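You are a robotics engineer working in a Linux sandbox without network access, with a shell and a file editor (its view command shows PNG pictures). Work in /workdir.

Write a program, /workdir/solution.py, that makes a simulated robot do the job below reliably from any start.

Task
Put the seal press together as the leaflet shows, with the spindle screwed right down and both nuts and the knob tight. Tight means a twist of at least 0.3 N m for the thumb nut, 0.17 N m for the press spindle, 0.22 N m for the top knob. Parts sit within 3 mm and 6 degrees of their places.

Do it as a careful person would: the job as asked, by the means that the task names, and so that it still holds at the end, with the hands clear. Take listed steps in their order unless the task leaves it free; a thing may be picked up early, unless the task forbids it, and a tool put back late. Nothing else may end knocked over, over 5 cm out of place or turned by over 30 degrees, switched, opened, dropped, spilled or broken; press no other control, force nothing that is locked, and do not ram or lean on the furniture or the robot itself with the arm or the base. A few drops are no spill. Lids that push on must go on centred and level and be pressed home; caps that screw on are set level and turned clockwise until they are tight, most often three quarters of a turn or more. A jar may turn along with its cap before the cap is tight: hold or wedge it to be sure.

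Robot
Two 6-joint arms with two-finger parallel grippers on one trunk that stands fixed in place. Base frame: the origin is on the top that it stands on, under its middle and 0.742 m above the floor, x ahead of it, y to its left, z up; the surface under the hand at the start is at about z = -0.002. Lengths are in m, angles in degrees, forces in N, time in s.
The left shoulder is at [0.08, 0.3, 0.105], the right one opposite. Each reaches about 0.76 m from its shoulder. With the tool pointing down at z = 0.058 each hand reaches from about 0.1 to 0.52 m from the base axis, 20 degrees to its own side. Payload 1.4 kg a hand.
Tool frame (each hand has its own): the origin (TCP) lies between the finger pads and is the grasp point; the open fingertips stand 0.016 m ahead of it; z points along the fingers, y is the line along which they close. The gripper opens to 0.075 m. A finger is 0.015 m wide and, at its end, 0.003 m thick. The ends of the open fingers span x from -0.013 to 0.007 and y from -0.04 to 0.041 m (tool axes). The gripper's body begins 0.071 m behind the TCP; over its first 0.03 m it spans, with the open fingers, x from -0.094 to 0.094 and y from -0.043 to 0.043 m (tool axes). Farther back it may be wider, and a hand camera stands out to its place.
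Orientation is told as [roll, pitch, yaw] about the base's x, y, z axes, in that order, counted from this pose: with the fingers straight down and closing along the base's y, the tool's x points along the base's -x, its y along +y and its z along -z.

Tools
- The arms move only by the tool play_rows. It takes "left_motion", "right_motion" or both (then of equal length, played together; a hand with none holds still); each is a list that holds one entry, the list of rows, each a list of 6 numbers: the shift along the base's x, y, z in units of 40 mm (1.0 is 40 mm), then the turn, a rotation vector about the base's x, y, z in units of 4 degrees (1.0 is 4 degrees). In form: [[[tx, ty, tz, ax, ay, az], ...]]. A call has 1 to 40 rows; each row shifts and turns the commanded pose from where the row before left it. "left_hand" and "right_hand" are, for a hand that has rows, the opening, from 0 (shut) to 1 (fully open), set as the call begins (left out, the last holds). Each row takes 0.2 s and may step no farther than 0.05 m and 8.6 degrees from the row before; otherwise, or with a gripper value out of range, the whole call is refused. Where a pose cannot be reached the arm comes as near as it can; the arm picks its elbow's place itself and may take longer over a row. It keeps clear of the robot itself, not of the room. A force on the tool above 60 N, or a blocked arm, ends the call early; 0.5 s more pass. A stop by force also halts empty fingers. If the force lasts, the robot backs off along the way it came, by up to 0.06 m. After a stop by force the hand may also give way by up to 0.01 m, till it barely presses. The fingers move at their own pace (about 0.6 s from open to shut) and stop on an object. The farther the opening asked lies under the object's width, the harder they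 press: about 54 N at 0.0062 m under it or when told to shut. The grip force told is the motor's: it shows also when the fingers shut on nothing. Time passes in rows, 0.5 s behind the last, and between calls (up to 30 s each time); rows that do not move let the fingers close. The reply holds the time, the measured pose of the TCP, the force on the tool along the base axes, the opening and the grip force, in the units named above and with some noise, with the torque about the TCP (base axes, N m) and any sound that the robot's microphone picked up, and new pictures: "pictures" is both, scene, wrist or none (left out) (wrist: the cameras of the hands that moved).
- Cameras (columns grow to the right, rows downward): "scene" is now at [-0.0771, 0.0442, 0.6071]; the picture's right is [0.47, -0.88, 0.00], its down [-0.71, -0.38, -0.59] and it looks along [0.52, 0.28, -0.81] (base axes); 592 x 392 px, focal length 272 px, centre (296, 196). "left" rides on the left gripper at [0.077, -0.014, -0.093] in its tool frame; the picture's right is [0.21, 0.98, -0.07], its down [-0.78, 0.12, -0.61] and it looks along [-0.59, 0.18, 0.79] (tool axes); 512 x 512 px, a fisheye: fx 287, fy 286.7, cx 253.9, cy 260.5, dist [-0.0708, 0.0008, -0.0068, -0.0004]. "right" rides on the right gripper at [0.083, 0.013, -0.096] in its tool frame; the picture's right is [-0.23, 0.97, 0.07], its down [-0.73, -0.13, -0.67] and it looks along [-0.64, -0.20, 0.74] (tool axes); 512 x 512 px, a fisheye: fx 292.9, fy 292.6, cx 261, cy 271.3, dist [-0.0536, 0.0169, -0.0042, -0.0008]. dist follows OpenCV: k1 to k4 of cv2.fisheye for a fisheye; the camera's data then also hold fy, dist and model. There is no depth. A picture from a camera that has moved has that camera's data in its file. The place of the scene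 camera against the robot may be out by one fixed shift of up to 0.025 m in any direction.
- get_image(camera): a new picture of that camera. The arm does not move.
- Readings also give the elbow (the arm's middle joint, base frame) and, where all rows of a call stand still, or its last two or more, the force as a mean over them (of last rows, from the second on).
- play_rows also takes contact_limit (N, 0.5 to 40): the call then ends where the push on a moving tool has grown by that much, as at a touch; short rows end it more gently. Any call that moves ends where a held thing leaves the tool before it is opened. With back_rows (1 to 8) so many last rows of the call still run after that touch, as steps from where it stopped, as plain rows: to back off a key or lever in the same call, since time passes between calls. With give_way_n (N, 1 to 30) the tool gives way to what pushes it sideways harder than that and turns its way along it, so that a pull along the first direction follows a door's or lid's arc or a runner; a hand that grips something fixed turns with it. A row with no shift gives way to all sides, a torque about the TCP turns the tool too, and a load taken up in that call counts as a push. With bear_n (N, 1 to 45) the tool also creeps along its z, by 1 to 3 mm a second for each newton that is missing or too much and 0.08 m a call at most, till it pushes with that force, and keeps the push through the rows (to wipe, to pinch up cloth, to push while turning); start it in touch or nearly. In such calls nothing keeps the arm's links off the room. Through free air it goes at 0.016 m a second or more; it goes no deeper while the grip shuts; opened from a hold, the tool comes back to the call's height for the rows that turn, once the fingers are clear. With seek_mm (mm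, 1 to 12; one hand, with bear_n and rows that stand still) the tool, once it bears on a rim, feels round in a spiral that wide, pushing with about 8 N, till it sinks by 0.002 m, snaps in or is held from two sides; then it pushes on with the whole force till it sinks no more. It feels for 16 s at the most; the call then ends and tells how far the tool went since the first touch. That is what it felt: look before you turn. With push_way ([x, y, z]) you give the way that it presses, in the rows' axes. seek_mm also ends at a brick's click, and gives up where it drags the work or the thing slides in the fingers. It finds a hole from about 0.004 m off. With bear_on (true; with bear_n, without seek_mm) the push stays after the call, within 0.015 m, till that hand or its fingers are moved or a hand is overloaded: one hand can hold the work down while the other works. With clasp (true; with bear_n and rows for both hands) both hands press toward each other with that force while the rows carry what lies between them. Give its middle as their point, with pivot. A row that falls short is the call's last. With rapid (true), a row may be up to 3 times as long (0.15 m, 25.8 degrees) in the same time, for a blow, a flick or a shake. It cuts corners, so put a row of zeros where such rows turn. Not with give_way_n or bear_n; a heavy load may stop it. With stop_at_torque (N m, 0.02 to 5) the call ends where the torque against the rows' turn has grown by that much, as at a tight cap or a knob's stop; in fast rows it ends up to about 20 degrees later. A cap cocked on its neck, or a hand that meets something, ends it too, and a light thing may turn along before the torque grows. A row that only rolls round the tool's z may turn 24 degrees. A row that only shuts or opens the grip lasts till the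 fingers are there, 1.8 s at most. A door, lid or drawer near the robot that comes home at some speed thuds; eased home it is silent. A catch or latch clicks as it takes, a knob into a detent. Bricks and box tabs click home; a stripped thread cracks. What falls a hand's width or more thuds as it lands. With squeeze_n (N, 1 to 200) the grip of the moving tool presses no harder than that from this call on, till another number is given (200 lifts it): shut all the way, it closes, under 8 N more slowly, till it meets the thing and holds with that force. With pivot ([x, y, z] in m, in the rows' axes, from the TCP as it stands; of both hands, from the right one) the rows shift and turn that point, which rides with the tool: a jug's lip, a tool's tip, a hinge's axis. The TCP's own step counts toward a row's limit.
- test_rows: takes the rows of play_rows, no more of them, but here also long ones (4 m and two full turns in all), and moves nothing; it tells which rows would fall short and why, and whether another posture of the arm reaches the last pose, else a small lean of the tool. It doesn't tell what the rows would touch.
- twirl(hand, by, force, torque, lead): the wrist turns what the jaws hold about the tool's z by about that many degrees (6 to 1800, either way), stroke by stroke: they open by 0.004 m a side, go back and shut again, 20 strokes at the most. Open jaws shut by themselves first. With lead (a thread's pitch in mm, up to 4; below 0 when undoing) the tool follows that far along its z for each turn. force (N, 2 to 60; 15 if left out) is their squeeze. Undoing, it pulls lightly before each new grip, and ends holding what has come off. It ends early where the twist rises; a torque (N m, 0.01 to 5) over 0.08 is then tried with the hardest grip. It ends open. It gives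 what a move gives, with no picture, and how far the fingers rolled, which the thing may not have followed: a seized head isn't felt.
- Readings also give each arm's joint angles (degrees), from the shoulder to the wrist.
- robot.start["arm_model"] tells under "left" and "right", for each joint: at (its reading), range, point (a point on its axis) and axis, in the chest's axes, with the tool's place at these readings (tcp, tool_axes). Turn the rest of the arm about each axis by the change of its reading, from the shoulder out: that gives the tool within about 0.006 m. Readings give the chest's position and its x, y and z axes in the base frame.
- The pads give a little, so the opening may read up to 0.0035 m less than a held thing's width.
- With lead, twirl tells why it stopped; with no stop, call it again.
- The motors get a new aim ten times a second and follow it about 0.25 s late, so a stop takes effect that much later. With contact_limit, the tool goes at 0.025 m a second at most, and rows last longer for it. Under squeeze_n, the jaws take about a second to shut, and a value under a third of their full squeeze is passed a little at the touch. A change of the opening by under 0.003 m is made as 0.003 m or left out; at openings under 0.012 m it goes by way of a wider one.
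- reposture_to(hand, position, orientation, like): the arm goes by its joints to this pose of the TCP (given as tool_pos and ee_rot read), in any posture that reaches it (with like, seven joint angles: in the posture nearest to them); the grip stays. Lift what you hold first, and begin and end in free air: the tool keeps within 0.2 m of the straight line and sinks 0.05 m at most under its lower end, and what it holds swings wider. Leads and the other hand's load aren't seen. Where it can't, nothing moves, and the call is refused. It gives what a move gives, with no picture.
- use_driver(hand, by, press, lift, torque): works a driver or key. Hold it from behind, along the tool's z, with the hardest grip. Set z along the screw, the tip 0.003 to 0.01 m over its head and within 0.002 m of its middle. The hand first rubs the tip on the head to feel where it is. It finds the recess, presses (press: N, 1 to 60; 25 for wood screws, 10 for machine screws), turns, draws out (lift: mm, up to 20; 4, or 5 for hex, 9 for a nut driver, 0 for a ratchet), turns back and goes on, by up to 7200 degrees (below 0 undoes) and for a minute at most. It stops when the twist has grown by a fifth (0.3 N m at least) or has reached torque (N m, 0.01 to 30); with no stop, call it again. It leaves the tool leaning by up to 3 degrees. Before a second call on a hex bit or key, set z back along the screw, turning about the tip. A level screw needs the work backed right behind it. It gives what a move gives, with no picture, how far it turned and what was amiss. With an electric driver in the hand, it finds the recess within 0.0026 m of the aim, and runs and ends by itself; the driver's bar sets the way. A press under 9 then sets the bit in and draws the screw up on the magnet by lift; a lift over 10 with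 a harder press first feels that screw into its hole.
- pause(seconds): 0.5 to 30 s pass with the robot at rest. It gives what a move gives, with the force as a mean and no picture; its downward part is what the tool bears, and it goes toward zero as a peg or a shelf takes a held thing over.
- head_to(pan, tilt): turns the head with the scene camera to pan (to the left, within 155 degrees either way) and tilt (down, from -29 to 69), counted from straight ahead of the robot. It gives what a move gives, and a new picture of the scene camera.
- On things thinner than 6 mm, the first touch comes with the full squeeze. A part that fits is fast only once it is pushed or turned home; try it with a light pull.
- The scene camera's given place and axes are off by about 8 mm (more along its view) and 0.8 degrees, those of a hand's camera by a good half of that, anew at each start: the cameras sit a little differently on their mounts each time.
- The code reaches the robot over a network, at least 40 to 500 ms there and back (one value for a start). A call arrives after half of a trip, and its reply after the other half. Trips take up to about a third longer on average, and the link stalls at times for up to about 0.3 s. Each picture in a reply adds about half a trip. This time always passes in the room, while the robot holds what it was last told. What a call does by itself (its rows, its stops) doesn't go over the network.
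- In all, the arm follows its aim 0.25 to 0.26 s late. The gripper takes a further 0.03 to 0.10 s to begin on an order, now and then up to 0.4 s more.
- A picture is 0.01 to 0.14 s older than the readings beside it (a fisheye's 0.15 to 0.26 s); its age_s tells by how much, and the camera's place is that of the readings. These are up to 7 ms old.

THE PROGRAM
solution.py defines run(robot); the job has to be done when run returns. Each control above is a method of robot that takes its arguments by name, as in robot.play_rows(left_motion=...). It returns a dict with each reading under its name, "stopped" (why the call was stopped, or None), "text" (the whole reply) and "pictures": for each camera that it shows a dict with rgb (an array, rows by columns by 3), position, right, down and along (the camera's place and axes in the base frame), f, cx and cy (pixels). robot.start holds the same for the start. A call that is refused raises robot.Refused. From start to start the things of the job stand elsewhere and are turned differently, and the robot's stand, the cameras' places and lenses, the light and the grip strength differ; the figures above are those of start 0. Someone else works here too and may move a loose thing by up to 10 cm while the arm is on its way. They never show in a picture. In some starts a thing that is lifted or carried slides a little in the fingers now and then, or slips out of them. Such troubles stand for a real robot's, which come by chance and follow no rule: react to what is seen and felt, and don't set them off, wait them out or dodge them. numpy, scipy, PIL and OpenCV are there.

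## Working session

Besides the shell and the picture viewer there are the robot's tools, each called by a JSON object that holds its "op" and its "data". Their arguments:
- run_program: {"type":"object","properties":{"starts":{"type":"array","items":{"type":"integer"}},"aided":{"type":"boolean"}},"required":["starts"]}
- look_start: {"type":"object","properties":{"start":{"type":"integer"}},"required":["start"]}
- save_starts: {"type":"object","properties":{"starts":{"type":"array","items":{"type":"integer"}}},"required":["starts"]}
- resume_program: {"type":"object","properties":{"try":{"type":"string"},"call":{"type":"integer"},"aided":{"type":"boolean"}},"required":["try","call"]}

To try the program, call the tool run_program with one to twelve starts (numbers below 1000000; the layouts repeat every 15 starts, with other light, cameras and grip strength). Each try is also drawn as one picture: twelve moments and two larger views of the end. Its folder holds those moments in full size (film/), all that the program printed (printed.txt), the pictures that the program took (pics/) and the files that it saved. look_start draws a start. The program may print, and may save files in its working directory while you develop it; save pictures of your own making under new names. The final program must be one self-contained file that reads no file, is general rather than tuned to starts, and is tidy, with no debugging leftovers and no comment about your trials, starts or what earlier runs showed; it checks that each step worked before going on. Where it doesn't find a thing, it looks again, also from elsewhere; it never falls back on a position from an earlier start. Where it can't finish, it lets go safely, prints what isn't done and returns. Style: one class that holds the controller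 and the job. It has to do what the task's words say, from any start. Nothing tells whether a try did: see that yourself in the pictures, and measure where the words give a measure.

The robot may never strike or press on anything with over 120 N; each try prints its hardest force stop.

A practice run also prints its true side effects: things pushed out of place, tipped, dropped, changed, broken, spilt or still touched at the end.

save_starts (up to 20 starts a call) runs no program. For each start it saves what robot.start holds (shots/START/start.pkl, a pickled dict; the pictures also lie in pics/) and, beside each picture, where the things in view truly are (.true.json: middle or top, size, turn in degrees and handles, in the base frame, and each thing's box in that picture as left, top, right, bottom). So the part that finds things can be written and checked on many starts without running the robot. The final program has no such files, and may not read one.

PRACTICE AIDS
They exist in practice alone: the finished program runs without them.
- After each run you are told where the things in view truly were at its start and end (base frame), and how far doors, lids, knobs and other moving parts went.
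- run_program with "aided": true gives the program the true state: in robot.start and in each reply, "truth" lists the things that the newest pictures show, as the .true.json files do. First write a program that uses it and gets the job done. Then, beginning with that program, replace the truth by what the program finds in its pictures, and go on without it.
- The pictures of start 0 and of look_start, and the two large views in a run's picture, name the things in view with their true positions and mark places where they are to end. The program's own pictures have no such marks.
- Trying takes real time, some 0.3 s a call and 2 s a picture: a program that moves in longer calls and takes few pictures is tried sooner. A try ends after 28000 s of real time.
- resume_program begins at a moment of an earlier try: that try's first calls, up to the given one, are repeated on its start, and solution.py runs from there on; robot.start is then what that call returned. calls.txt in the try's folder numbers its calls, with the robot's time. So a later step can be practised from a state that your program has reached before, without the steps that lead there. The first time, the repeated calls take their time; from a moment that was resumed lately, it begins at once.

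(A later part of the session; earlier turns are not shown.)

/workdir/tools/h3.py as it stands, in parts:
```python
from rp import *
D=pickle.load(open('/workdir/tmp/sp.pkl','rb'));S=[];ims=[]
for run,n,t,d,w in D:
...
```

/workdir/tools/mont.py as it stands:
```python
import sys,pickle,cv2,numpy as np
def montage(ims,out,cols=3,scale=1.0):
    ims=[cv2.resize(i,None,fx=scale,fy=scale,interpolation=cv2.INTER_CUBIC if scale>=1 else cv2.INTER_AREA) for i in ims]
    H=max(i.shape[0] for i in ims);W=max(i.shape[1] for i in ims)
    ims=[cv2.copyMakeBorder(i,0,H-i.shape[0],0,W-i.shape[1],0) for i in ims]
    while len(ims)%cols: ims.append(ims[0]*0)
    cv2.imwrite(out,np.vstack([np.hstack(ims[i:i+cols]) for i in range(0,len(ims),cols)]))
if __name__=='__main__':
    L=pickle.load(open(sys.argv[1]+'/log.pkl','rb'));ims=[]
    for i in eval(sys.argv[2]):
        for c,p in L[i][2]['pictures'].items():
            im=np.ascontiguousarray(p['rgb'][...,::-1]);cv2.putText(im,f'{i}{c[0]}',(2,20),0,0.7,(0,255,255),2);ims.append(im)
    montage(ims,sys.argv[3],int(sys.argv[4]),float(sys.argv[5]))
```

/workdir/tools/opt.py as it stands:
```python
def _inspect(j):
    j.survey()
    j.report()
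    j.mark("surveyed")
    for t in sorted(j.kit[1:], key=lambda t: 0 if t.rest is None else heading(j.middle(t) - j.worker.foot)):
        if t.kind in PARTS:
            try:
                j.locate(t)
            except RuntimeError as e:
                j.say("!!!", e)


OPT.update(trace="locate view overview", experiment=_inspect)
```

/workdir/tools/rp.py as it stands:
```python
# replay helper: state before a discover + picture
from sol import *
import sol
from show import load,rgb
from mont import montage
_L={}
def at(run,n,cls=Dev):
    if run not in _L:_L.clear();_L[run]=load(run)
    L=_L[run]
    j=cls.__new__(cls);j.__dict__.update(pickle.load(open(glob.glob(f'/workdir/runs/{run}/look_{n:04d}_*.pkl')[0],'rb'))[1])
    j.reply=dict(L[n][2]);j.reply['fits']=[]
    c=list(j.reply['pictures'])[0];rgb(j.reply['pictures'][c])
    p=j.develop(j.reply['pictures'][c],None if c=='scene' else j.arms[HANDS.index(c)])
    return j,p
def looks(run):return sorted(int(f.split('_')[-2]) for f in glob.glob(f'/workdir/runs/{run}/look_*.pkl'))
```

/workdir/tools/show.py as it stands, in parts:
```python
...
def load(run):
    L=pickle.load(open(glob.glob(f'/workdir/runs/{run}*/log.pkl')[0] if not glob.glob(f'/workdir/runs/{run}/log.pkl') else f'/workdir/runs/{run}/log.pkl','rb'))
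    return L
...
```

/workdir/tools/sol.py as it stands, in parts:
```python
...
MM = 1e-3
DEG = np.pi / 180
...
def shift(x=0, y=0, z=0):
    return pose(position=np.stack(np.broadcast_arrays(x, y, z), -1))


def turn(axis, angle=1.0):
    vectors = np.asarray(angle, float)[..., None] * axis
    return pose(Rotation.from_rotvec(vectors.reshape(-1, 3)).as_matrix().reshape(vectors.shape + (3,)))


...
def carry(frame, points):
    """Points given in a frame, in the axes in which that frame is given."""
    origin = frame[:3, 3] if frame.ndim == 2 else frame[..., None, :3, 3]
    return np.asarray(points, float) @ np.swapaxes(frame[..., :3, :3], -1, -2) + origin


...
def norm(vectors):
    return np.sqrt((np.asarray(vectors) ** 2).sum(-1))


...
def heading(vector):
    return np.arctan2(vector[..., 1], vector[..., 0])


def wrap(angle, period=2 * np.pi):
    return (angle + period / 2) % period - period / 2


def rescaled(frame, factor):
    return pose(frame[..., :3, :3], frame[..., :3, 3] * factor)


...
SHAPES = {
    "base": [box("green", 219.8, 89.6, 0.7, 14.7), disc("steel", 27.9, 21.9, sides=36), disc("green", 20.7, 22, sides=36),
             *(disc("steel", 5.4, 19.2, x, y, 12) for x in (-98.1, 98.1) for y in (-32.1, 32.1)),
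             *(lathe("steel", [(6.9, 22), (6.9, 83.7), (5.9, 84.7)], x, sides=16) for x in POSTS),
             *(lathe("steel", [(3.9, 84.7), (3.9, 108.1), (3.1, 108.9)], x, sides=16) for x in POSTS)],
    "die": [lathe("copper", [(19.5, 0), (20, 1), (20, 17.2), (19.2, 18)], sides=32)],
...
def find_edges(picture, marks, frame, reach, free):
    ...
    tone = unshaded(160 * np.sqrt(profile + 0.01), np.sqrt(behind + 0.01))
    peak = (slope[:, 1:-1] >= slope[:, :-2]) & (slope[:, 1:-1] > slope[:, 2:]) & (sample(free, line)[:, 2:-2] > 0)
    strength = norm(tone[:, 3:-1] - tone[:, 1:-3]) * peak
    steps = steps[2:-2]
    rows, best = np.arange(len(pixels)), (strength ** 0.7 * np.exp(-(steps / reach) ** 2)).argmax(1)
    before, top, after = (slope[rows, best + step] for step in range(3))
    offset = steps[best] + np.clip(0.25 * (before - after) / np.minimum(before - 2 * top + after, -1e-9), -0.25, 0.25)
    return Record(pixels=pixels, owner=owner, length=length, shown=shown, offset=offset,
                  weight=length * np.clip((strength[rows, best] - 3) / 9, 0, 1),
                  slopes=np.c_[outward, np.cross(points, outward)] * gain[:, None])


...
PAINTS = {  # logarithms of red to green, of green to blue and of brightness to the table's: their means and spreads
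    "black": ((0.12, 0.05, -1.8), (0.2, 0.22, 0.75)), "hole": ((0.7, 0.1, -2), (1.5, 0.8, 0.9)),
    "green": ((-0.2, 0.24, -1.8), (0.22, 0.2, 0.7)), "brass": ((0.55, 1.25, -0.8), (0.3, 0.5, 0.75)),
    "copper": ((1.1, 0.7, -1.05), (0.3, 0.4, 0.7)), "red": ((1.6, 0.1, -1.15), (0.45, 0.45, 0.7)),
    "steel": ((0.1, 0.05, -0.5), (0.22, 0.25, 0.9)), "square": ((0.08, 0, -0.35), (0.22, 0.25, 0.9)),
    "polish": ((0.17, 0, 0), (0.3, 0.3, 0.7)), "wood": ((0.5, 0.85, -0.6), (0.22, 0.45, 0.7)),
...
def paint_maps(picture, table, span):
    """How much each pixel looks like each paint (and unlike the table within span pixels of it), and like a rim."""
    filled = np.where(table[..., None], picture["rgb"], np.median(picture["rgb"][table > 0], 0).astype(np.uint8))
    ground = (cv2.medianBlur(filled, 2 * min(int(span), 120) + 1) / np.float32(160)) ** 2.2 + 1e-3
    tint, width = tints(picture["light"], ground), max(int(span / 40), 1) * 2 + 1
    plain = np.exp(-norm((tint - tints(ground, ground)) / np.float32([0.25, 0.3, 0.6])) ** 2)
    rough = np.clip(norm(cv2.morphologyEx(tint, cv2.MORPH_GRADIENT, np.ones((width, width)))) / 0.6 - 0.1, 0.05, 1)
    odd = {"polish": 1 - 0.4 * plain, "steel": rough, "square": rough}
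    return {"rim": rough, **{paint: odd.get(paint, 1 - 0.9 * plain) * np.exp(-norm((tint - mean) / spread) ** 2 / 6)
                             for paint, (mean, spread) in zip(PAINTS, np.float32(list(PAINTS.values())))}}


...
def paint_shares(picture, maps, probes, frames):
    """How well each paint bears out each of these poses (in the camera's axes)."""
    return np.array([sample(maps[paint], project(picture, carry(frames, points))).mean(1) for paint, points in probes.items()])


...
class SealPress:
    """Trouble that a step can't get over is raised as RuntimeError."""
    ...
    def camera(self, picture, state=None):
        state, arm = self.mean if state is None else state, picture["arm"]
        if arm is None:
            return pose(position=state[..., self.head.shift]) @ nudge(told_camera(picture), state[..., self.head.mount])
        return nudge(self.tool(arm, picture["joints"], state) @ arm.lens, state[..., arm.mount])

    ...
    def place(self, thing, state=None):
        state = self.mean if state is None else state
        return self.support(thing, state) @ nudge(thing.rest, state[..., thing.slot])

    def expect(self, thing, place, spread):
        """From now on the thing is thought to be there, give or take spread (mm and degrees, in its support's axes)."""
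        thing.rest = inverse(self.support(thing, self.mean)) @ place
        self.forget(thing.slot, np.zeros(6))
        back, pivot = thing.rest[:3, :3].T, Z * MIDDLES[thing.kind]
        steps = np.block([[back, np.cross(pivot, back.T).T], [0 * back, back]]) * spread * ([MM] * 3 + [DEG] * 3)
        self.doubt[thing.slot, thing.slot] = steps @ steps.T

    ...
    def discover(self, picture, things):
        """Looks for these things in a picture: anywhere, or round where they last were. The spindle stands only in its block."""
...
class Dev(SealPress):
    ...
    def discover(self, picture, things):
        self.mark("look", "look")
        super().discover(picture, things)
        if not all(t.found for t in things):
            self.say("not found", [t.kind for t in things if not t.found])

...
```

View /workdir/tmp/a.png

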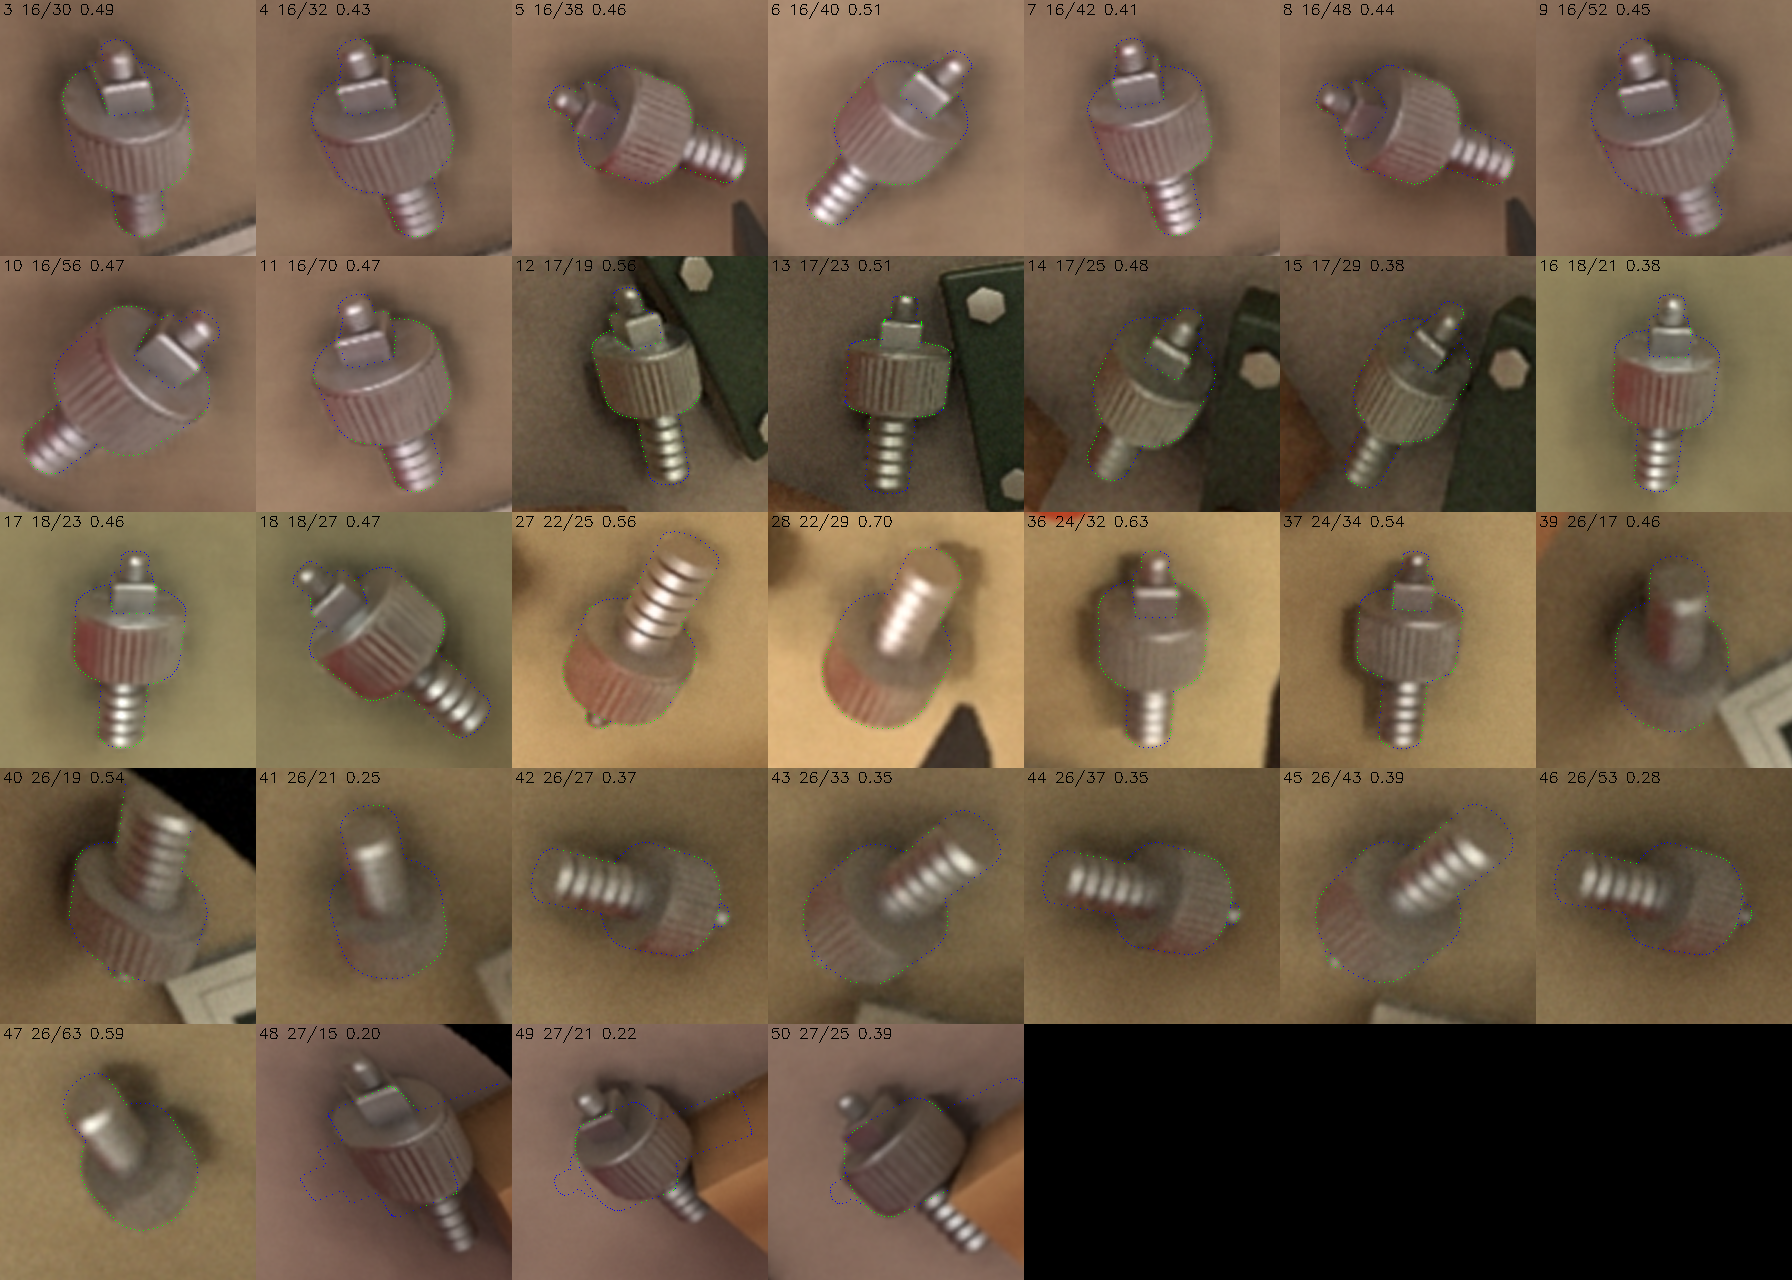

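```bash
cd /workdir/tools && cat > h4.py <<'E'
# features of spindle candidates under variants
from rp import *
import inspect
D=pickle.load(open('/workdir/tmp/sp.pkl','rb'))
part_=int(sys.argv[1])
sol.SHAPES['spindle'][1].paint='thread';sol.PAINTS['thread']=((0.08,0,-0.1),(0.22,0.25,0.9))
exec(inspect.getsource(sol.paint_maps).replace('"square": rough','"square": rough, "thread": rough'),sol.__dict__)
src=inspect.getsource(sol.find_edges)
exec(src.replace('weight=length *','strength=strength[rows,best],wide=norm(tone[rows,np.minimum(best+5,tone.shape[1]-1)]-tone[rows,np.maximum(best-1,0)]),weight=length *').replace('- 3) / 9','- 2) / 5'),sol.__dict__)
R=[]
for run,n,t,d,w in D[part_::2]:
    if t['tilt']<45 or (w and d>.28):continue
    j,p=at(run,n);sp=[o for o in j.kit if o.kind=='spindle'][0];sp.found=False
    if n==3:j.discover(p,[o for o in j.kit if not o.found and o is not sp])
    yaw=t['yaw'] if run[-2:]!='27' else 180+9
    P=shift(*t['centre'])@turn(Z,yaw*DEG)@turn(Y,t['tilt']*DEG)@shift(z=-.0334*j.size)
    j.expect(sp,P,np.zeros(6));C=[]
    def judge(kind,pic,maps,free,place,probes):
        m,pl,f=SealPress.judge(j,kind,pic,maps,free,place,probes)
        if f is not None and hasattr(f,'colour') and place[2,2]<.5:
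            W=j.camera(pic)@rescaled(f.frame,j.size)
            C.append(dict(err=norm((carry(W,[0,0,.04])-carry(P,[0,0,.04]))[:2])/MM,ang=wrap(heading(W[:,2])-yaw*DEG)/DEG,f=f,sh=dict(zip(probes,sol.paint_shares(pic,maps,probes,f.frame[None])[:,0]))))
        return 0,pl,f
    j.judge=judge;j.say=lambda *a:0
    j.discover(p,[sp]);R.append((run,n,w,d,C))
pickle.dump(R,open(f'/workdir/tmp/sp3_{part_}.pkl','wb'))
E
(python3 h4.py 0 >/dev/null & python3 h4.py 1 >/dev/null; wait)
cat > h5.py <<'E'
from sol import *
R=sorted(sum((pickle.load(open(f'/workdir/tmp/sp3_{i}.pkl','rb')) for i in (0,1)),[]),key=lambda r:r[:2])
def d(c):return f"sc {c['f'].score:.2f} th {c['sh']['thread']:.2f} st {c['sh']['steel']:.2f} sq {c['sh']['square']:.2f} e {c['err']:2.0f} a {c['ang']:4.0f}" if c else '-'*43
def m(c):return c['f'].score**3*c['sh']['thread']*c['f'].shown
for run,n,w,dd,C in R:
    lim=8 if w else 30
    good=[c for c in C if c['err']<lim and abs(c['ang'])<20];flip=[c for c in C if c['err']<30 and not(c['err']<lim and abs(c['ang'])<20)];oth=[c for c in C if c['err']>=30]
    print(run[-2:],f'{n:2d} {dd:.2f}',*(d(max(g,key=m,default=None))+' |' for g in (good,flip,oth)))
E
python3 h5.py
```

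```text
16  3 0.83 sc 0.77 th 0.85 st 0.82 sq 0.84 e 16 a   -5 | sc 0.72 th 0.83 st 0.72 sq 0.81 e 10 a  -27 | sc 0.67 th 0.84 st 0.68 sq 0.33 e 37 a   -6 |
16 16 0.83 sc 0.77 th 0.85 st 0.79 sq 0.81 e  2 a   -5 | sc 0.83 th 0.64 st 0.79 sq 0.91 e 14 a  148 | ------------------------------------------- |
16 24 0.21 ------------------------------------------- | ------------------------------------------- | ------------------------------------------- |
16 28 0.27 sc 0.50 th 0.51 st 0.83 sq 0.70 e  7 a    6 | sc 0.50 th 0.77 st 0.05 sq 0.00 e 15 a  180 | sc 0.30 th 0.81 st 0.67 sq 0.22 e 55 a   37 |
16 30 0.21 sc 0.67 th 0.72 st 0.56 sq 0.80 e  2 a   -1 | sc 0.51 th 0.70 st 0.60 sq 0.63 e  5 a -179 | sc 0.19 th 0.29 st 0.25 sq 0.13 e 121 a  149 |
16 32 0.18 sc 0.60 th 0.61 st 0.45 sq 0.76 e  3 a   -1 | sc 0.45 th 0.58 st 0.43 sq 0.58 e  7 a  179 | sc 0.23 th 0.37 st 0.34 sq 0.56 e 125 a  -63 |
16 36 0.83 sc 0.77 th 0.84 st 0.82 sq 0.83 e  5 a    2 | sc 0.83 th 0.70 st 0.80 sq 0.91 e 14 a  148 | ------------------------------------------- |
16 38 0.22 sc 0.61 th 0.54 st 0.39 sq 0.59 e  3 a   -3 | sc 0.49 th 0.39 st 0.39 sq 0.62 e  8 a  179 | sc 0.45 th 0.27 st 0.08 sq 0.12 e 146 a  114 |
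16 40 0.27 sc 0.66 th 0.69 st 0.38 sq 0.73 e  4 a   -1 | sc 0.51 th 0.57 st 0.41 sq 0.63 e  7 a  175 | ------------------------------------------- |
16 42 0.20 sc 0.57 th 0.65 st 0.48 sq 0.76 e  6 a   -1 | sc 0.47 th 0.59 st 0.48 sq 0.67 e  4 a  180 | sc 0.35 th 0.21 st 0.26 sq 0.29 e 126 a  131 |
16 48 0.22 sc 0.63 th 0.55 st 0.35 sq 0.55 e  3 a   -2 | sc 0.51 th 0.40 st 0.37 sq 0.63 e  8 a  179 | ------------------------------------------- |
16 52 0.19 sc 0.56 th 0.66 st 0.47 sq 0.80 e  1 a    1 | sc 0.45 th 0.62 st 0.44 sq 0.69 e  9 a    0 | ------------------------------------------- |
16 54 0.84 sc 0.77 th 0.70 st 0.67 sq 0.89 e  4 a   -7 | sc 0.71 th 0.64 st 0.63 sq 0.74 e  8 a  177 | sc 0.65 th 0.66 st 0.82 sq 0.18 e 32 a  -27 |
16 56 0.19 sc 0.66 th 0.72 st 0.49 sq 0.79 e  2 a    0 | sc 0.54 th 0.58 st 0.50 sq 0.64 e  6 a  179 | ------------------------------------------- |
16 68 0.83 sc 0.79 th 0.75 st 0.76 sq 0.89 e  5 a   -6 | sc 0.78 th 0.65 st 0.71 sq 0.80 e  9 a -180 | sc 0.55 th 0.08 st 0.48 sq 0.86 e 40 a  -23 |
16 70 0.18 sc 0.56 th 0.66 st 0.54 sq 0.79 e  8 a   -1 | sc 0.49 th 0.57 st 0.46 sq 0.59 e  5 a -179 | ------------------------------------------- |
17  3 0.75 sc 0.60 th 0.74 st 0.62 sq 0.38 e 27 a    1 | sc 0.66 th 0.21 st 0.69 sq 0.76 e 13 a  173 | sc 0.71 th 0.81 st 0.60 sq 0.73 e 57 a -180 |
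17 17 0.22 ------------------------------------------- | sc 0.41 th 0.45 st 0.36 sq 0.34 e 17 a   26 | sc 0.41 th 0.42 st 0.29 sq 0.18 e 48 a -145 |
17 19 0.23 sc 0.74 th 0.68 st 0.37 sq 0.64 e  3 a    1 | sc 0.65 th 0.41 st 0.44 sq 0.68 e  4 a -179 | sc 0.45 th 0.53 st 0.22 sq 0.13 e 41 a -174 |
17 21 0.20 ------------------------------------------- | ------------------------------------------- | sc 0.37 th 0.25 st 0.51 sq 0.23 e 156 a  118 |
17 23 0.20 sc 0.68 th 0.66 st 0.56 sq 0.60 e  2 a   -0 | sc 0.54 th 0.51 st 0.59 sq 0.70 e  3 a  178 | sc 0.36 th 0.35 st 0.40 sq 0.33 e 145 a  117 |
17 25 0.25 sc 0.65 th 0.65 st 0.53 sq 0.81 e  2 a   -1 | sc 0.54 th 0.56 st 0.59 sq 0.58 e  6 a  174 | sc 0.36 th 0.31 st 0.46 sq 0.71 e 31 a -110 |
17 29 0.26 sc 0.56 th 0.67 st 0.53 sq 0.75 e  5 a    7 | sc 0.49 th 0.54 st 0.52 sq 0.58 e  2 a -176 | sc 0.47 th 0.46 st 0.25 sq 0.52 e 154 a  -73 |
18  3 0.81 sc 0.66 th 0.78 st 0.45 sq 0.89 e 16 a    5 | sc 0.55 th 0.68 st 0.49 sq 0.54 e 11 a  169 | sc 0.71 th 0.81 st 0.54 sq 0.64 e 34 a  166 |
18 17 0.28 ------------------------------------------- | ------------------------------------------- | ------------------------------------------- |
18 19 0.21 ------------------------------------------- | sc 0.55 th 0.39 st 0.59 sq 0.83 e 23 a   -2 | sc 0.21 th 0.08 st 0.33 sq 0.14 e 138 a  -85 |
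18 21 0.22 sc 0.59 th 0.69 st 0.31 sq 0.67 e  2 a    1 | sc 0.41 th 0.57 st 0.43 sq 0.73 e  6 a  173 | ------------------------------------------- |
18 23 0.25 sc 0.66 th 0.74 st 0.36 sq 0.68 e  5 a   -1 | sc 0.43 th 0.62 st 0.44 sq 0.72 e  6 a  173 | ------------------------------------------- |
18 25 0.82 sc 0.63 th 0.78 st 0.52 sq 0.86 e  3 a    4 | sc 0.67 th 0.69 st 0.57 sq 0.81 e  6 a -173 | sc 0.30 th 0.16 st 0.61 sq 0.82 e 35 a -159 |
18 27 0.21 sc 0.68 th 0.69 st 0.40 sq 0.77 e  1 a   -2 | sc 0.51 th 0.40 st 0.37 sq 0.74 e  1 a -180 | ------------------------------------------- |
18 29 0.20 ------------------------------------------- | ------------------------------------------- | sc 0.39 th 0.35 st 0.21 sq 0.00 e 158 a  124 |
22  3 0.86 ------------------------------------------- | ------------------------------------------- | sc 0.76 th 0.72 st 0.69 sq 0.65 e 41 a   -6 |
22 15 0.28 sc 0.77 th 0.85 st 0.64 sq 0.60 e  2 a    3 | sc 0.57 th 0.64 st 0.42 sq 0.86 e 21 a -160 | ------------------------------------------- |
22 17 0.15 ------------------------------------------- | ------------------------------------------- | ------------------------------------------- |
22 19 0.19 ------------------------------------------- | ------------------------------------------- | ------------------------------------------- |
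22 21 0.21 ------------------------------------------- | sc 0.56 th 0.73 st 0.72 sq 0.71 e  2 a  -89 | ------------------------------------------- |
22 25 0.18 sc 0.65 th 0.82 st 0.45 sq 0.45 e  6 a   -0 | sc 0.46 th 0.47 st 0.63 sq 0.56 e 17 a -165 | sc 0.30 th 0.45 st 0.33 sq 0.24 e 40 a  -96 |
22 29 0.25 sc 0.73 th 0.84 st 0.58 sq 0.39 e  5 a    0 | sc 0.59 th 0.48 st 0.71 sq 0.72 e 19 a  177 | sc 0.45 th 0.62 st 0.71 sq 0.70 e 33 a -170 |
24  3 0.76 sc 0.71 th 0.83 st 0.73 sq 0.84 e 24 a   -2 | sc 0.68 th 0.55 st 0.76 sq 0.82 e 22 a -177 | sc 0.73 th 0.61 st 0.68 sq 0.81 e 51 a -174 |
24 16 0.77 sc 0.73 th 0.72 st 0.71 sq 0.78 e  3 a  -13 | sc 0.70 th 0.63 st 0.70 sq 0.81 e 23 a -174 | ------------------------------------------- |
24 28 0.77 sc 0.75 th 0.78 st 0.74 sq 0.85 e  2 a   10 | sc 0.76 th 0.62 st 0.76 sq 0.83 e  3 a -172 | sc 0.49 th 0.67 st 0.37 sq 0.23 e 32 a   48 |
24 32 0.25 sc 0.75 th 0.73 st 0.42 sq 0.65 e  2 a    0 | sc 0.59 th 0.52 st 0.51 sq 0.59 e  2 a -174 | sc 0.37 th 0.04 st 0.40 sq 0.68 e 35 a -136 |
24 34 0.21 sc 0.69 th 0.72 st 0.47 sq 0.61 e  3 a   -0 | sc 0.44 th 0.66 st 0.46 sq 0.72 e 19 a -177 | ------------------------------------------- |
24 36 0.22 ------------------------------------------- | ------------------------------------------- | ------------------------------------------- |
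24 38 0.27 ------------------------------------------- | sc 0.56 th 0.59 st 0.31 sq 0.28 e 10 a   -9 | ------------------------------------------- |
26  3 0.89 sc 0.73 th 0.84 st 0.61 sq 0.75 e  5 a   -5 | sc 0.78 th 0.57 st 0.73 sq 0.57 e  6 a  176 | sc 0.66 th 0.53 st 0.54 sq 0.60 e 39 a  156 |
26 17 0.25 ------------------------------------------- | sc 0.45 th 0.78 st 0.87 sq 0.85 e  7 a -177 | sc 0.46 th 0.26 st 0.05 sq 0.16 e 131 a  165 |
26 19 0.19 sc 0.70 th 0.86 st 0.51 sq 0.79 e  4 a    2 | sc 0.53 th 0.66 st 0.66 sq 0.59 e 14 a -176 | ------------------------------------------- |
26 21 0.27 sc 0.57 th 0.76 st 0.38 sq 0.18 e  3 a    2 | sc 0.49 th 0.32 st 0.57 sq 0.64 e 20 a -180 | sc 0.40 th 0.41 st 0.49 sq 0.49 e 35 a    5 |
26 23 0.28 sc 0.48 th 0.69 st 0.39 sq 0.26 e  2 a   -7 | sc 0.30 th 0.73 st 0.26 sq 0.18 e 17 a  -44 | sc 0.33 th 0.33 st 0.50 sq 0.56 e 32 a   11 |
26 25 0.91 sc 0.81 th 0.82 st 0.59 sq 0.67 e  3 a  -12 | sc 0.80 th 0.60 st 0.78 sq 0.60 e 19 a  172 | sc 0.55 th 0.70 st 0.58 sq 0.54 e 34 a  166 |
26 27 0.21 sc 0.59 th 0.74 st 0.57 sq 0.69 e  2 a   -0 | sc 0.52 th 0.38 st 0.62 sq 0.74 e  2 a -179 | sc 0.26 th 0.20 st 0.42 sq 0.73 e 45 a   22 |
26 33 0.21 sc 0.56 th 0.83 st 0.62 sq 0.45 e  4 a    1 | sc 0.51 th 0.41 st 0.59 sq 0.78 e  6 a -178 | sc 0.21 th 0.68 st 0.65 sq 0.15 e 39 a -138 |
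26 37 0.21 sc 0.56 th 0.70 st 0.55 sq 0.70 e  3 a   -0 | sc 0.43 th 0.75 st 0.55 sq 0.54 e 11 a  -13 | sc 0.23 th 0.56 st 0.55 sq 0.14 e 33 a  108 |
26 41 0.92 sc 0.73 th 0.84 st 0.62 sq 0.74 e  3 a   -6 | sc 0.65 th 0.63 st 0.71 sq 0.43 e 21 a  171 | sc 0.57 th 0.64 st 0.67 sq 0.48 e 32 a  175 |
26 43 0.20 sc 0.60 th 0.84 st 0.58 sq 0.55 e  4 a    0 | sc 0.53 th 0.40 st 0.47 sq 0.75 e  5 a -178 | sc 0.21 th 0.14 st 0.65 sq 0.75 e 41 a   25 |
26 51 0.90 sc 0.81 th 0.78 st 0.62 sq 0.57 e  2 a  -18 | sc 0.72 th 0.41 st 0.57 sq 0.79 e  5 a -176 | sc 0.51 th 0.70 st 0.66 sq 0.19 e 39 a  163 |
26 53 0.21 sc 0.49 th 0.72 st 0.52 sq 0.64 e  2 a   -1 | sc 0.41 th 0.66 st 0.51 sq 0.46 e  9 a    1 | sc 0.21 th 0.57 st 0.54 sq 0.13 e 31 a  108 |
26 63 0.27 ------------------------------------------- | sc 0.49 th 0.91 st 0.91 sq 0.82 e 23 a  156 | sc 0.35 th 0.78 st 0.15 sq 0.09 e 59 a  106 |
27  3 0.92 sc 0.76 th 0.40 st 0.74 sq 0.74 e 18 a    2 | sc 0.67 th 0.67 st 0.81 sq 0.77 e 29 a  158 | ------------------------------------------- |
27 15 0.17 ------------------------------------------- | sc 0.52 th 0.66 st 0.54 sq 0.85 e 12 a   -3 | sc 0.53 th 0.69 st 0.22 sq 0.01 e 36 a -154 |
27 19 0.11 ------------------------------------------- | ------------------------------------------- | sc 0.23 th 0.26 st 0.10 sq 0.00 e 156 a  145 |
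27 21 0.19 sc 0.67 th 0.71 st 0.63 sq 0.76 e  1 a   -1 | sc 0.47 th 0.62 st 0.48 sq 0.12 e 26 a -174 | sc 0.30 th 0.62 st 0.17 sq 0.21 e 51 a -164 |
27 23 0.15 ------------------------------------------- | ------------------------------------------- | ------------------------------------------- |
27 25 0.24 sc 0.73 th 0.66 st 0.54 sq 0.67 e  2 a   -1 | sc 0.51 th 0.48 st 0.54 sq 0.69 e  5 a  176 | sc 0.21 th 0.04 st 0.08 sq 0.34 e 157 a  -28 |
27 27 0.93 sc 0.67 th 0.46 st 0.77 sq 0.77 e  3 a   -8 | sc 0.66 th 0.63 st 0.81 sq 0.78 e  3 a  154 | sc 0.45 th 0.71 st 0.46 sq 0.45 e 35 a  -65 |
27 29 0.21 ------------------------------------------- | sc 0.28 th 0.67 st 0.44 sq 0.67 e 30 a  -47 | sc 0.23 th 0.28 st 0.20 sq 0.27 e 92 a   99 |
```

```bash
cd /workdir && grep -n "owner" src/*.py | grep -v "30_fit"; for d in runs/017_*; do grep -E "see [a-z ]+ no " $d/dev.txt | awk -v d=${d: -2} '{ $0=substr($0,1,110); print d, $0}' | awk '{for(i=1;i<=NF;i++) if($i=="len" && $(i+1)>=40) print}' ; done | head -60; for d in runs/017_*; do awk -v d=${d: -2} '/> locate/{k=$0; n=0} /> view|> overview/{n++} /< locate/{if(n>1) print d,k,n}' $d/dev.txt; done
```

```text
15 [5 14s] see spindle no sc 0.12 sh 0.80 len 146 d 0.33 chi -1 [0.2 -0.9 1.1 -0.7 0.1 0.1] err [11. -11.3 -23.1]
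15 [22 52s] see spindle no sc 0.23 sh 1.00 len 188 d 0.33 chi -1 [-1.8 -13.6 -3.9 -18.1 0. -0.] err [7. -2.4 -20.
16 [28 78s]  see fly arm no sc 0.52 sh 0.13 len 98 d 0.17 chi -1 [0.1 -0.5 -0.7 0.4 -0.6 0.3] err [-1.9 -2.2 0.8]
16 [30 84s]  see spindle no sc 0.36 sh 1.00 len 222 d 0.16 chi -1 [-3.3 -3.9 -0.9 -4.6 3. 0.2] err [-13.1 -6.2 -0
17 [9 22s] see spindle no sc 0.34 sh 1.00 len 175 d 0.29 chi -1 [-2.9 -1.7 -0.3 -4. 2.5 0.4] err [-3.4 -0.8 4.3] 
17 [21 55s]  see block no sc 0.45 sh 0.86 len 302 d 0.22 chi -1 [1.1 4.1 -1.5 -0.4 0.3 0.] err [0.3 -3.6 2.6] tru
17 [23 60s]  see fly arm no sc 0.94 sh 0.72 len 304 d 0.29 chi 45 [-0.2 -2.8 4.6 3.4 -0. 0.6] err [-5.2 -4.8 1.7]
17 [23 60s]  see block no sc 0.90 sh 0.91 len 277 d 0.25 chi 131 [5.3 -7.1 -0.7 -2.2 0.4 0.3] err [-7.2 -4.8 1.5]
20 [5 13s] see base no sc 0.45 sh 1.00 len 1350 d 0.28 chi -1 [16.2 -22.5 -12.4 -5. 3.1 -2.1]
20 [5 13s] see die no sc 0.16 sh 1.00 len 124 d 0.32 chi -1 [3.7 -2. -9.9 -1.4 2.6 -9.7] err [-15.6 12.3 2.9] tru
20 [5 13s] see nut no sc 0.36 sh 1.00 len 99 d 0.28 chi -1 [6.7 -3.5 14. -2.7 -2.6 5.4] err [-15.9 9.4 3.] true [
20 [7 19s] see base no sc 0.45 sh 1.00 len 1407 d 0.27 chi -1 [-7.3 1.5 -3.5 1.5 -2. 1.5]
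20 [7 19s] see plate no sc 0.55 sh 1.00 len 619 d 0.29 chi 51 [-5.1 4.3 -14.5 -9.3 -1. -0.4] err [-17.5 3.1 4.8] 
20 [7 19s] see knob no sc 0.35 sh 0.46 len 51 d 0.27 chi -1 [1.6 -7.4 -6.7 -1.4 0.7 -1.8] err [-18. 6.3 4.4] true
20 [9 22s] see base no sc 0.40 sh 0.98 len 1417 d 0.27 chi -1 [-12.1 1.7 -8.1 -0.5 1.6 1.5]
20 [11 26s] see base no sc 0.38 sh 1.00 len 1508 d 0.26 chi -1 [-9.1 2.3 -9.3 4.4 0.6 1.4]
20 [13 30s] see base no sc 0.43 sh 1.00 len 1399 d 0.27 chi -1 [-11.6 -1. -6.8 -1.7 -1.5 1.7]
20 [13 30s] see spindle no sc 0.71 sh 0.21 len 40 d 0.28 chi -1 [-3. 4.4 0.9 0.7 -0.1 0.8] err [-4.8 2.4 1.2] tru
20 [23 60s] see base no sc 0.44 sh 0.86 len 1058 d 0.32 chi -1 [-2.8 -2.5 -0.8 0.2 0.1 -0.3]
20 [25 64s] see base no sc 0.31 sh 0.58 len 920 d 0.25 chi -1 [2.7 -6.7 6.6 -1.9 -0.3 0.1]
20 [29 77s]  see spindle no sc 0.24 sh 1.00 len 200 d 0.26 chi -1 [0.5 0.4 1.5 0.8 -0.2 19.9] err [2.4 -8.3 0.7] 
22 [37 90s]  see knob no sc 0.00 sh 1.00 len 103 d 0.29 chi -1 [-0. -0. -0.1 -0. 0. 0.] err [-93.7 -17.2 1.8] tru
24 [22 56s]  see block no sc 0.76 sh 1.00 len 339 d 0.22 chi 54 [1.9 4.5 0.4 0.3 -0.8 0.2] err [2. -2.8 2.4] true
24 [22 56s]  see sleeve no sc 0.39 sh 1.00 len 154 d 0.28 chi -1 [0.6 0.1 -0.3 0.7 -0.2 -2.] err [2.6 -2.4 3.2] t
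25 [25 66s]  see base no sc 0.51 sh 0.38 len 511 d 0.25 chi -1 [1.4 -5.9 1.6 -0.9 -0.1 0.1]
26 [7 20s] see bridge no sc 0.51 sh 0.27 len 145 d 0.29 chi -1 [-1.1 0.8 1. 1.5 -4.1 -0.2] err [2.3 -1.7 2.4] tru
27 [15 36s]  see spindle no sc 0.37 sh 0.95 len 278 d 0.15 chi -1 [0.7 -18.3 7.8 -27. 1.3 0.9] err [-12.3 1.6 2.2
27 [19 50s]  see block no sc 0.49 sh 0.19 len 95 d 0.15 chi -1 [-0.4 -0.1 -1.4 -0.3 0.3 -1.3] err [-1.2 3.8 0.8] 
27 [21 58s]  see base no sc 0.47 sh 0.02 len 43 d 0.21 chi -1 [-0.9 0.7 -0.7 0.1 0. -0.]
15 [34 85s] > locate sleeve 3
18 [19 48s] > locate spindle 4
18 [37 96s] > locate bridge 3
21 [23 62s] > locate spindle 4
22 [15 35s] > locate sleeve 3
23 [23 60s] > locate spindle 7
24 [22 56s] > locate die 4
25 [33 90s] > locate bridge 3
27 [21 58s] > locate fly arm 4
```

```bash
cd /workdir && grep -vE "see cand| > | < " runs/017_start20/dev.txt | cut -c1-150 | sed -n 1,16p; grep -E " k |off \[" runs/017_*/dev.txt | cut -c15-230; cd tools; python3 show.py 017_start20 "[3,5,9]" 1 - 3 1
```

```text
[3 5s] FOUND base True face 0 sc 0.89 col 0.69 len 444 chi 1 [305. -144. -3.]
[3 5s] FOUND bridge True face 0 sc 0.96 col 0.80 len 216 chi 0 [225. 206. 7.] err [-9.9 -1.4 3.6] true [0.235 0.207 0.005] yaw 44.0 tilt 0
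[3 5s] FOUND fly arm True face 0 sc 0.96 col 0.58 len 119 chi 0 [514. -143. 9.] err [-2.4 -9.2 5.5] true [0.516 -0.134 0.008] yaw -43.0 tilt 0
[3 5s] FOUND plate True face 0 sc 0.93 col 0.73 len 215 chi 1 [205. -188. 17.] err [-6.8 -15.8 3.3] true [0.212 -0.172 0.011] yaw -55.0 tilt 0
[3 5s] FOUND block True face 0 sc 0.85 col 0.72 len 79 chi 0 [445. -278. 15.] err [-1.1 -14.7 3.2] true [0.446 -0.263 0.012] yaw -39.0 tilt 0
[3 5s] FOUND die True face 0 sc 0.99 col 0.86 len 44 chi 0 [382. -70. 13.] err [-4.7 -8.4 3.4] true [0.387 -0.062 0.003] yaw 96.0 tilt 0
[3 5s] FOUND sleeve True face 0 sc 0.91 col 0.76 len 53 chi 0 [341. 99. 23.] err [-6.9 -4.1 3.5] true [0.348 0.103 0.011] yaw 4.0 tilt 0
[3 5s] FOUND sleeve True face 0 sc 0.93 col 0.62 len 46 chi 0 [615. -366. 23.] err [4. -14.7 3.5] true [0.611 -0.351 0.011] yaw 87.0 tilt 0
[3 5s] FOUND knob True face 0 sc 0.99 col 0.80 len 37 chi 0 [229. 8. 15.] err [-9.6 -7.6 3.4] true [0.239 0.016 0.008] yaw 142.0 tilt 0
[3 5s] FOUND nut True face 0 sc 0.99 col 0.58 len 32 chi 0 [348. -307. 8.] err [-5.2 -15.2 3.4] true [0.353 -0.292 0.002] yaw -6.0 tilt 0
[3 5s] FOUND spindle True face 0 sc 0.64 col 0.77 len 63 chi 0 [444. -278. 44.] err [-1.6 -14.5 3.6] true [0.446 -0.263 0.033] yaw 62.0 tilt 0
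[3 5s] not found ['nut']
[5 13s] fingers 0.68 3 [3.18 -1.14 3.27 -0.1 0.26 -0.23]
[5 13s] see base no sc 0.45 sh 1.00 len 1350 d 0.28 chi -1 [16.2 -22.5 -12.4 -5. 3.1 -2.1]
[5 13s] see plate OK sc 0.54 sh 1.00 len 704 d 0.26 chi 6 [38.3 -20.7 -10.2 -1.2 -0.2 -1.6] err [-15.3 7.4 2.7] true [0.212 -0.172 0.011] yaw -55.0 ti
[5 13s] see die no sc 0.16 sh 1.00 len 124 d 0.32 chi -1 [3.7 -2. -9.9 -1.4 2.6 -9.7] err [-15.6 12.3 2.9] true [0.387 -0.062 0.003] yaw 96.0 tilt 0
15/dev.txt:[22 52s] k 0.9227 table [-0.99] base [371.3 164.39 -1.69] 44.18
15/dev.txt:[22 52s] left off [-0.1 -0.25 -0.74 -3.22 0.32 1.21] shift [-13.43 -2.16 1.07] give [0.05 0.12 0.24 1.51] play [-0.04 -0.04 -0.01 0.02 0.01 0.01] mount [-1.56 -4.39 4.26 -0.07 -0.33 0.32]
16/dev.txt:[20 52s] k 1.0688 table [-1.41] base [385.76 -165.16 -2.11] 136.75
16/dev.txt:[20 52s] right off [0.11 0.02 -0.4 1.17 -1.5 1.41] shift [4.69 0.18 -0.32] give [0. 0.16 0.39 1.35] play [0.01 0.01 0.01 0. -0.05 -0. ] mount [1.48 -0.08 -3.07 0.04 0.07 0.08]
17/dev.txt:[15 36s] k 0.9837 table [-5.89] base [281.59 -163.69 -6.59] 89.81
17/dev.txt:[15 36s] right off [0.27 -0.14 -0.78 0.63 -1.72 -0.55] shift [0.92 1.51 3.4] give [0.08 0.12 0.64 1.5] play [-0. -0.01 0.03 0.01 -0.03 -0.03] mount [1.02 2.77 -1.96 0.48 0.24 0.09]
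18/dev.txt:[15 38s] k 1.0383 table [-2.37] base [313.66 -96.21 -3.07] 95.34
18/dev.txt:[15 38s] right off [-0.38 -0.07 -0.19 -1.95 0.83 3.05] shift [-4.65 -2.2 4.22] give [0.06 0.18 0.37 1.47] play [-0.03 -0. 0.03 0.01 -0.05 -0.02] mount [-3.3 -3.81 -5. 0.2 0.19 0.22]
20/dev.txt:[25 64s] k 0.9827 table [-3.43] base [305.71 -129.61 -4.13] 129.47
20/dev.txt:[25 64s] right off [0.5 -1.52 -0.03 3.33 -0.52 -1.1] shift [17.23 -2.25 -2.97] give [0.05 0.19 0.53 1.63] play [0.05 -0.02 0.04 -0.03 -0.06 0.04] mount [2.54 -1.43 3.45 -0.27 0.49 -0.33]
21/dev.txt:[15 36s] k 0.9588 table [-4.29] base [263.64 191.34 -4.99] 89.37
21/dev.txt:[15 36s] left off [-0.04 -0.31 -0.13 0.3 -0.98 0.95] shift [4.79 0.87 4.18] give [0.07 0.18 0.52 1.43] play [-0.01 0.03 -0.02 0.01 -0.06 0.08] mount [0.83 -1.32 0.77 -0.14 0.09 -0.31]
22/dev.txt:[13 30s] k 1.0234 table [-1.31] base [336.74 -138.62 -2.01] 137.49
22/dev.txt:[13 30s] right off [0.3 -0.02 -0.1 -3.58 -1.86 2.25] shift [-15.52 2.43 5.43] give [0.03 0.18 0.26 1.49] play [-0.06 -0.01 0.03 0. -0.03 -0. ] mount [3.35 -0.95 -2.05 -0.15 -0.18 -0.22]
23/dev.txt:[13 32s] k 0.9265 table [-6.47] base [315.32 -120.77 -7.17] 135.11
23/dev.txt:[13 32s] right off [0.03 -0.45 -0.02 -1.03 -1.28 0.44] shift [-2.79 2.4 4.99] give [0.05 0.2 0.33 1.54] play [-0.02 -0.03 0.02 0. -0.01 -0.03] mount [-1.04 1.66 -7.59 0.42 -0.36 -0.55]
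24/dev.txt:[18 43s] k 1.0203 table [-5.23] base [334.95 228.9 -5.93] 43.3
24/dev.txt:[18 43s] left off [-0.12 -0.48 -0.63 -1.74 0.09 1.64] shift [-5.46 -3.19 2.66] give [0.06 0.13 0.36 1.26] play [-0.01 -0.02 0. 0.01 -0.01 0.02] mount [-0.38 0.92 -0.56 0.57 0.09 -0.09]
25/dev.txt:[15 36s] k 1.0057 table [-3.23] base [316.96 211.29 -3.93] 44.74
25/dev.txt:[15 36s] left off [0.46 -0.34 0.08 1.14 -1.51 -3.49] shift [8.45 5.2 3.92] give [0.06 0.23 0.32 1.48] play [0.01 -0. -0.01 0.01 0.01 0.03] mount [-2.96 -4.2 1.3 0.14 -0.21 0.26]
26/dev.txt:[13 31s] k 1.0495 table [-1.38] base [341.86 -133.95 -2.08] 139.57
26/dev.txt:[13 31s] right off [0.22 -0.37 -0.09 -2.36 -1.83 4.54] shift [-5.6 -1.03 2.75] give [0.04 0.18 0.41 1.39] play [-0.01 0. 0.03 -0.01 -0.02 -0. ] mount [-0.79 -0.36 -0.53 0.1 -0.06 -0.2]
27/dev.txt:[13 30s] k 0.9924 table [-3.01] base [357.67 -211.05 -3.71] 129.51
27/dev.txt:[13 30s] right off [0.1 -0.45 -0.06 -3.01 1.12 1.11] shift [-7.44 -5.17 4.08] give [0.04 0.19 0.29 1.23] play [-0.01 -0.02 0.05 -0.02 -0.05 -0.03] mount [-3.08 -3.63 -3.88 0.23 0.25 -0.04]
```

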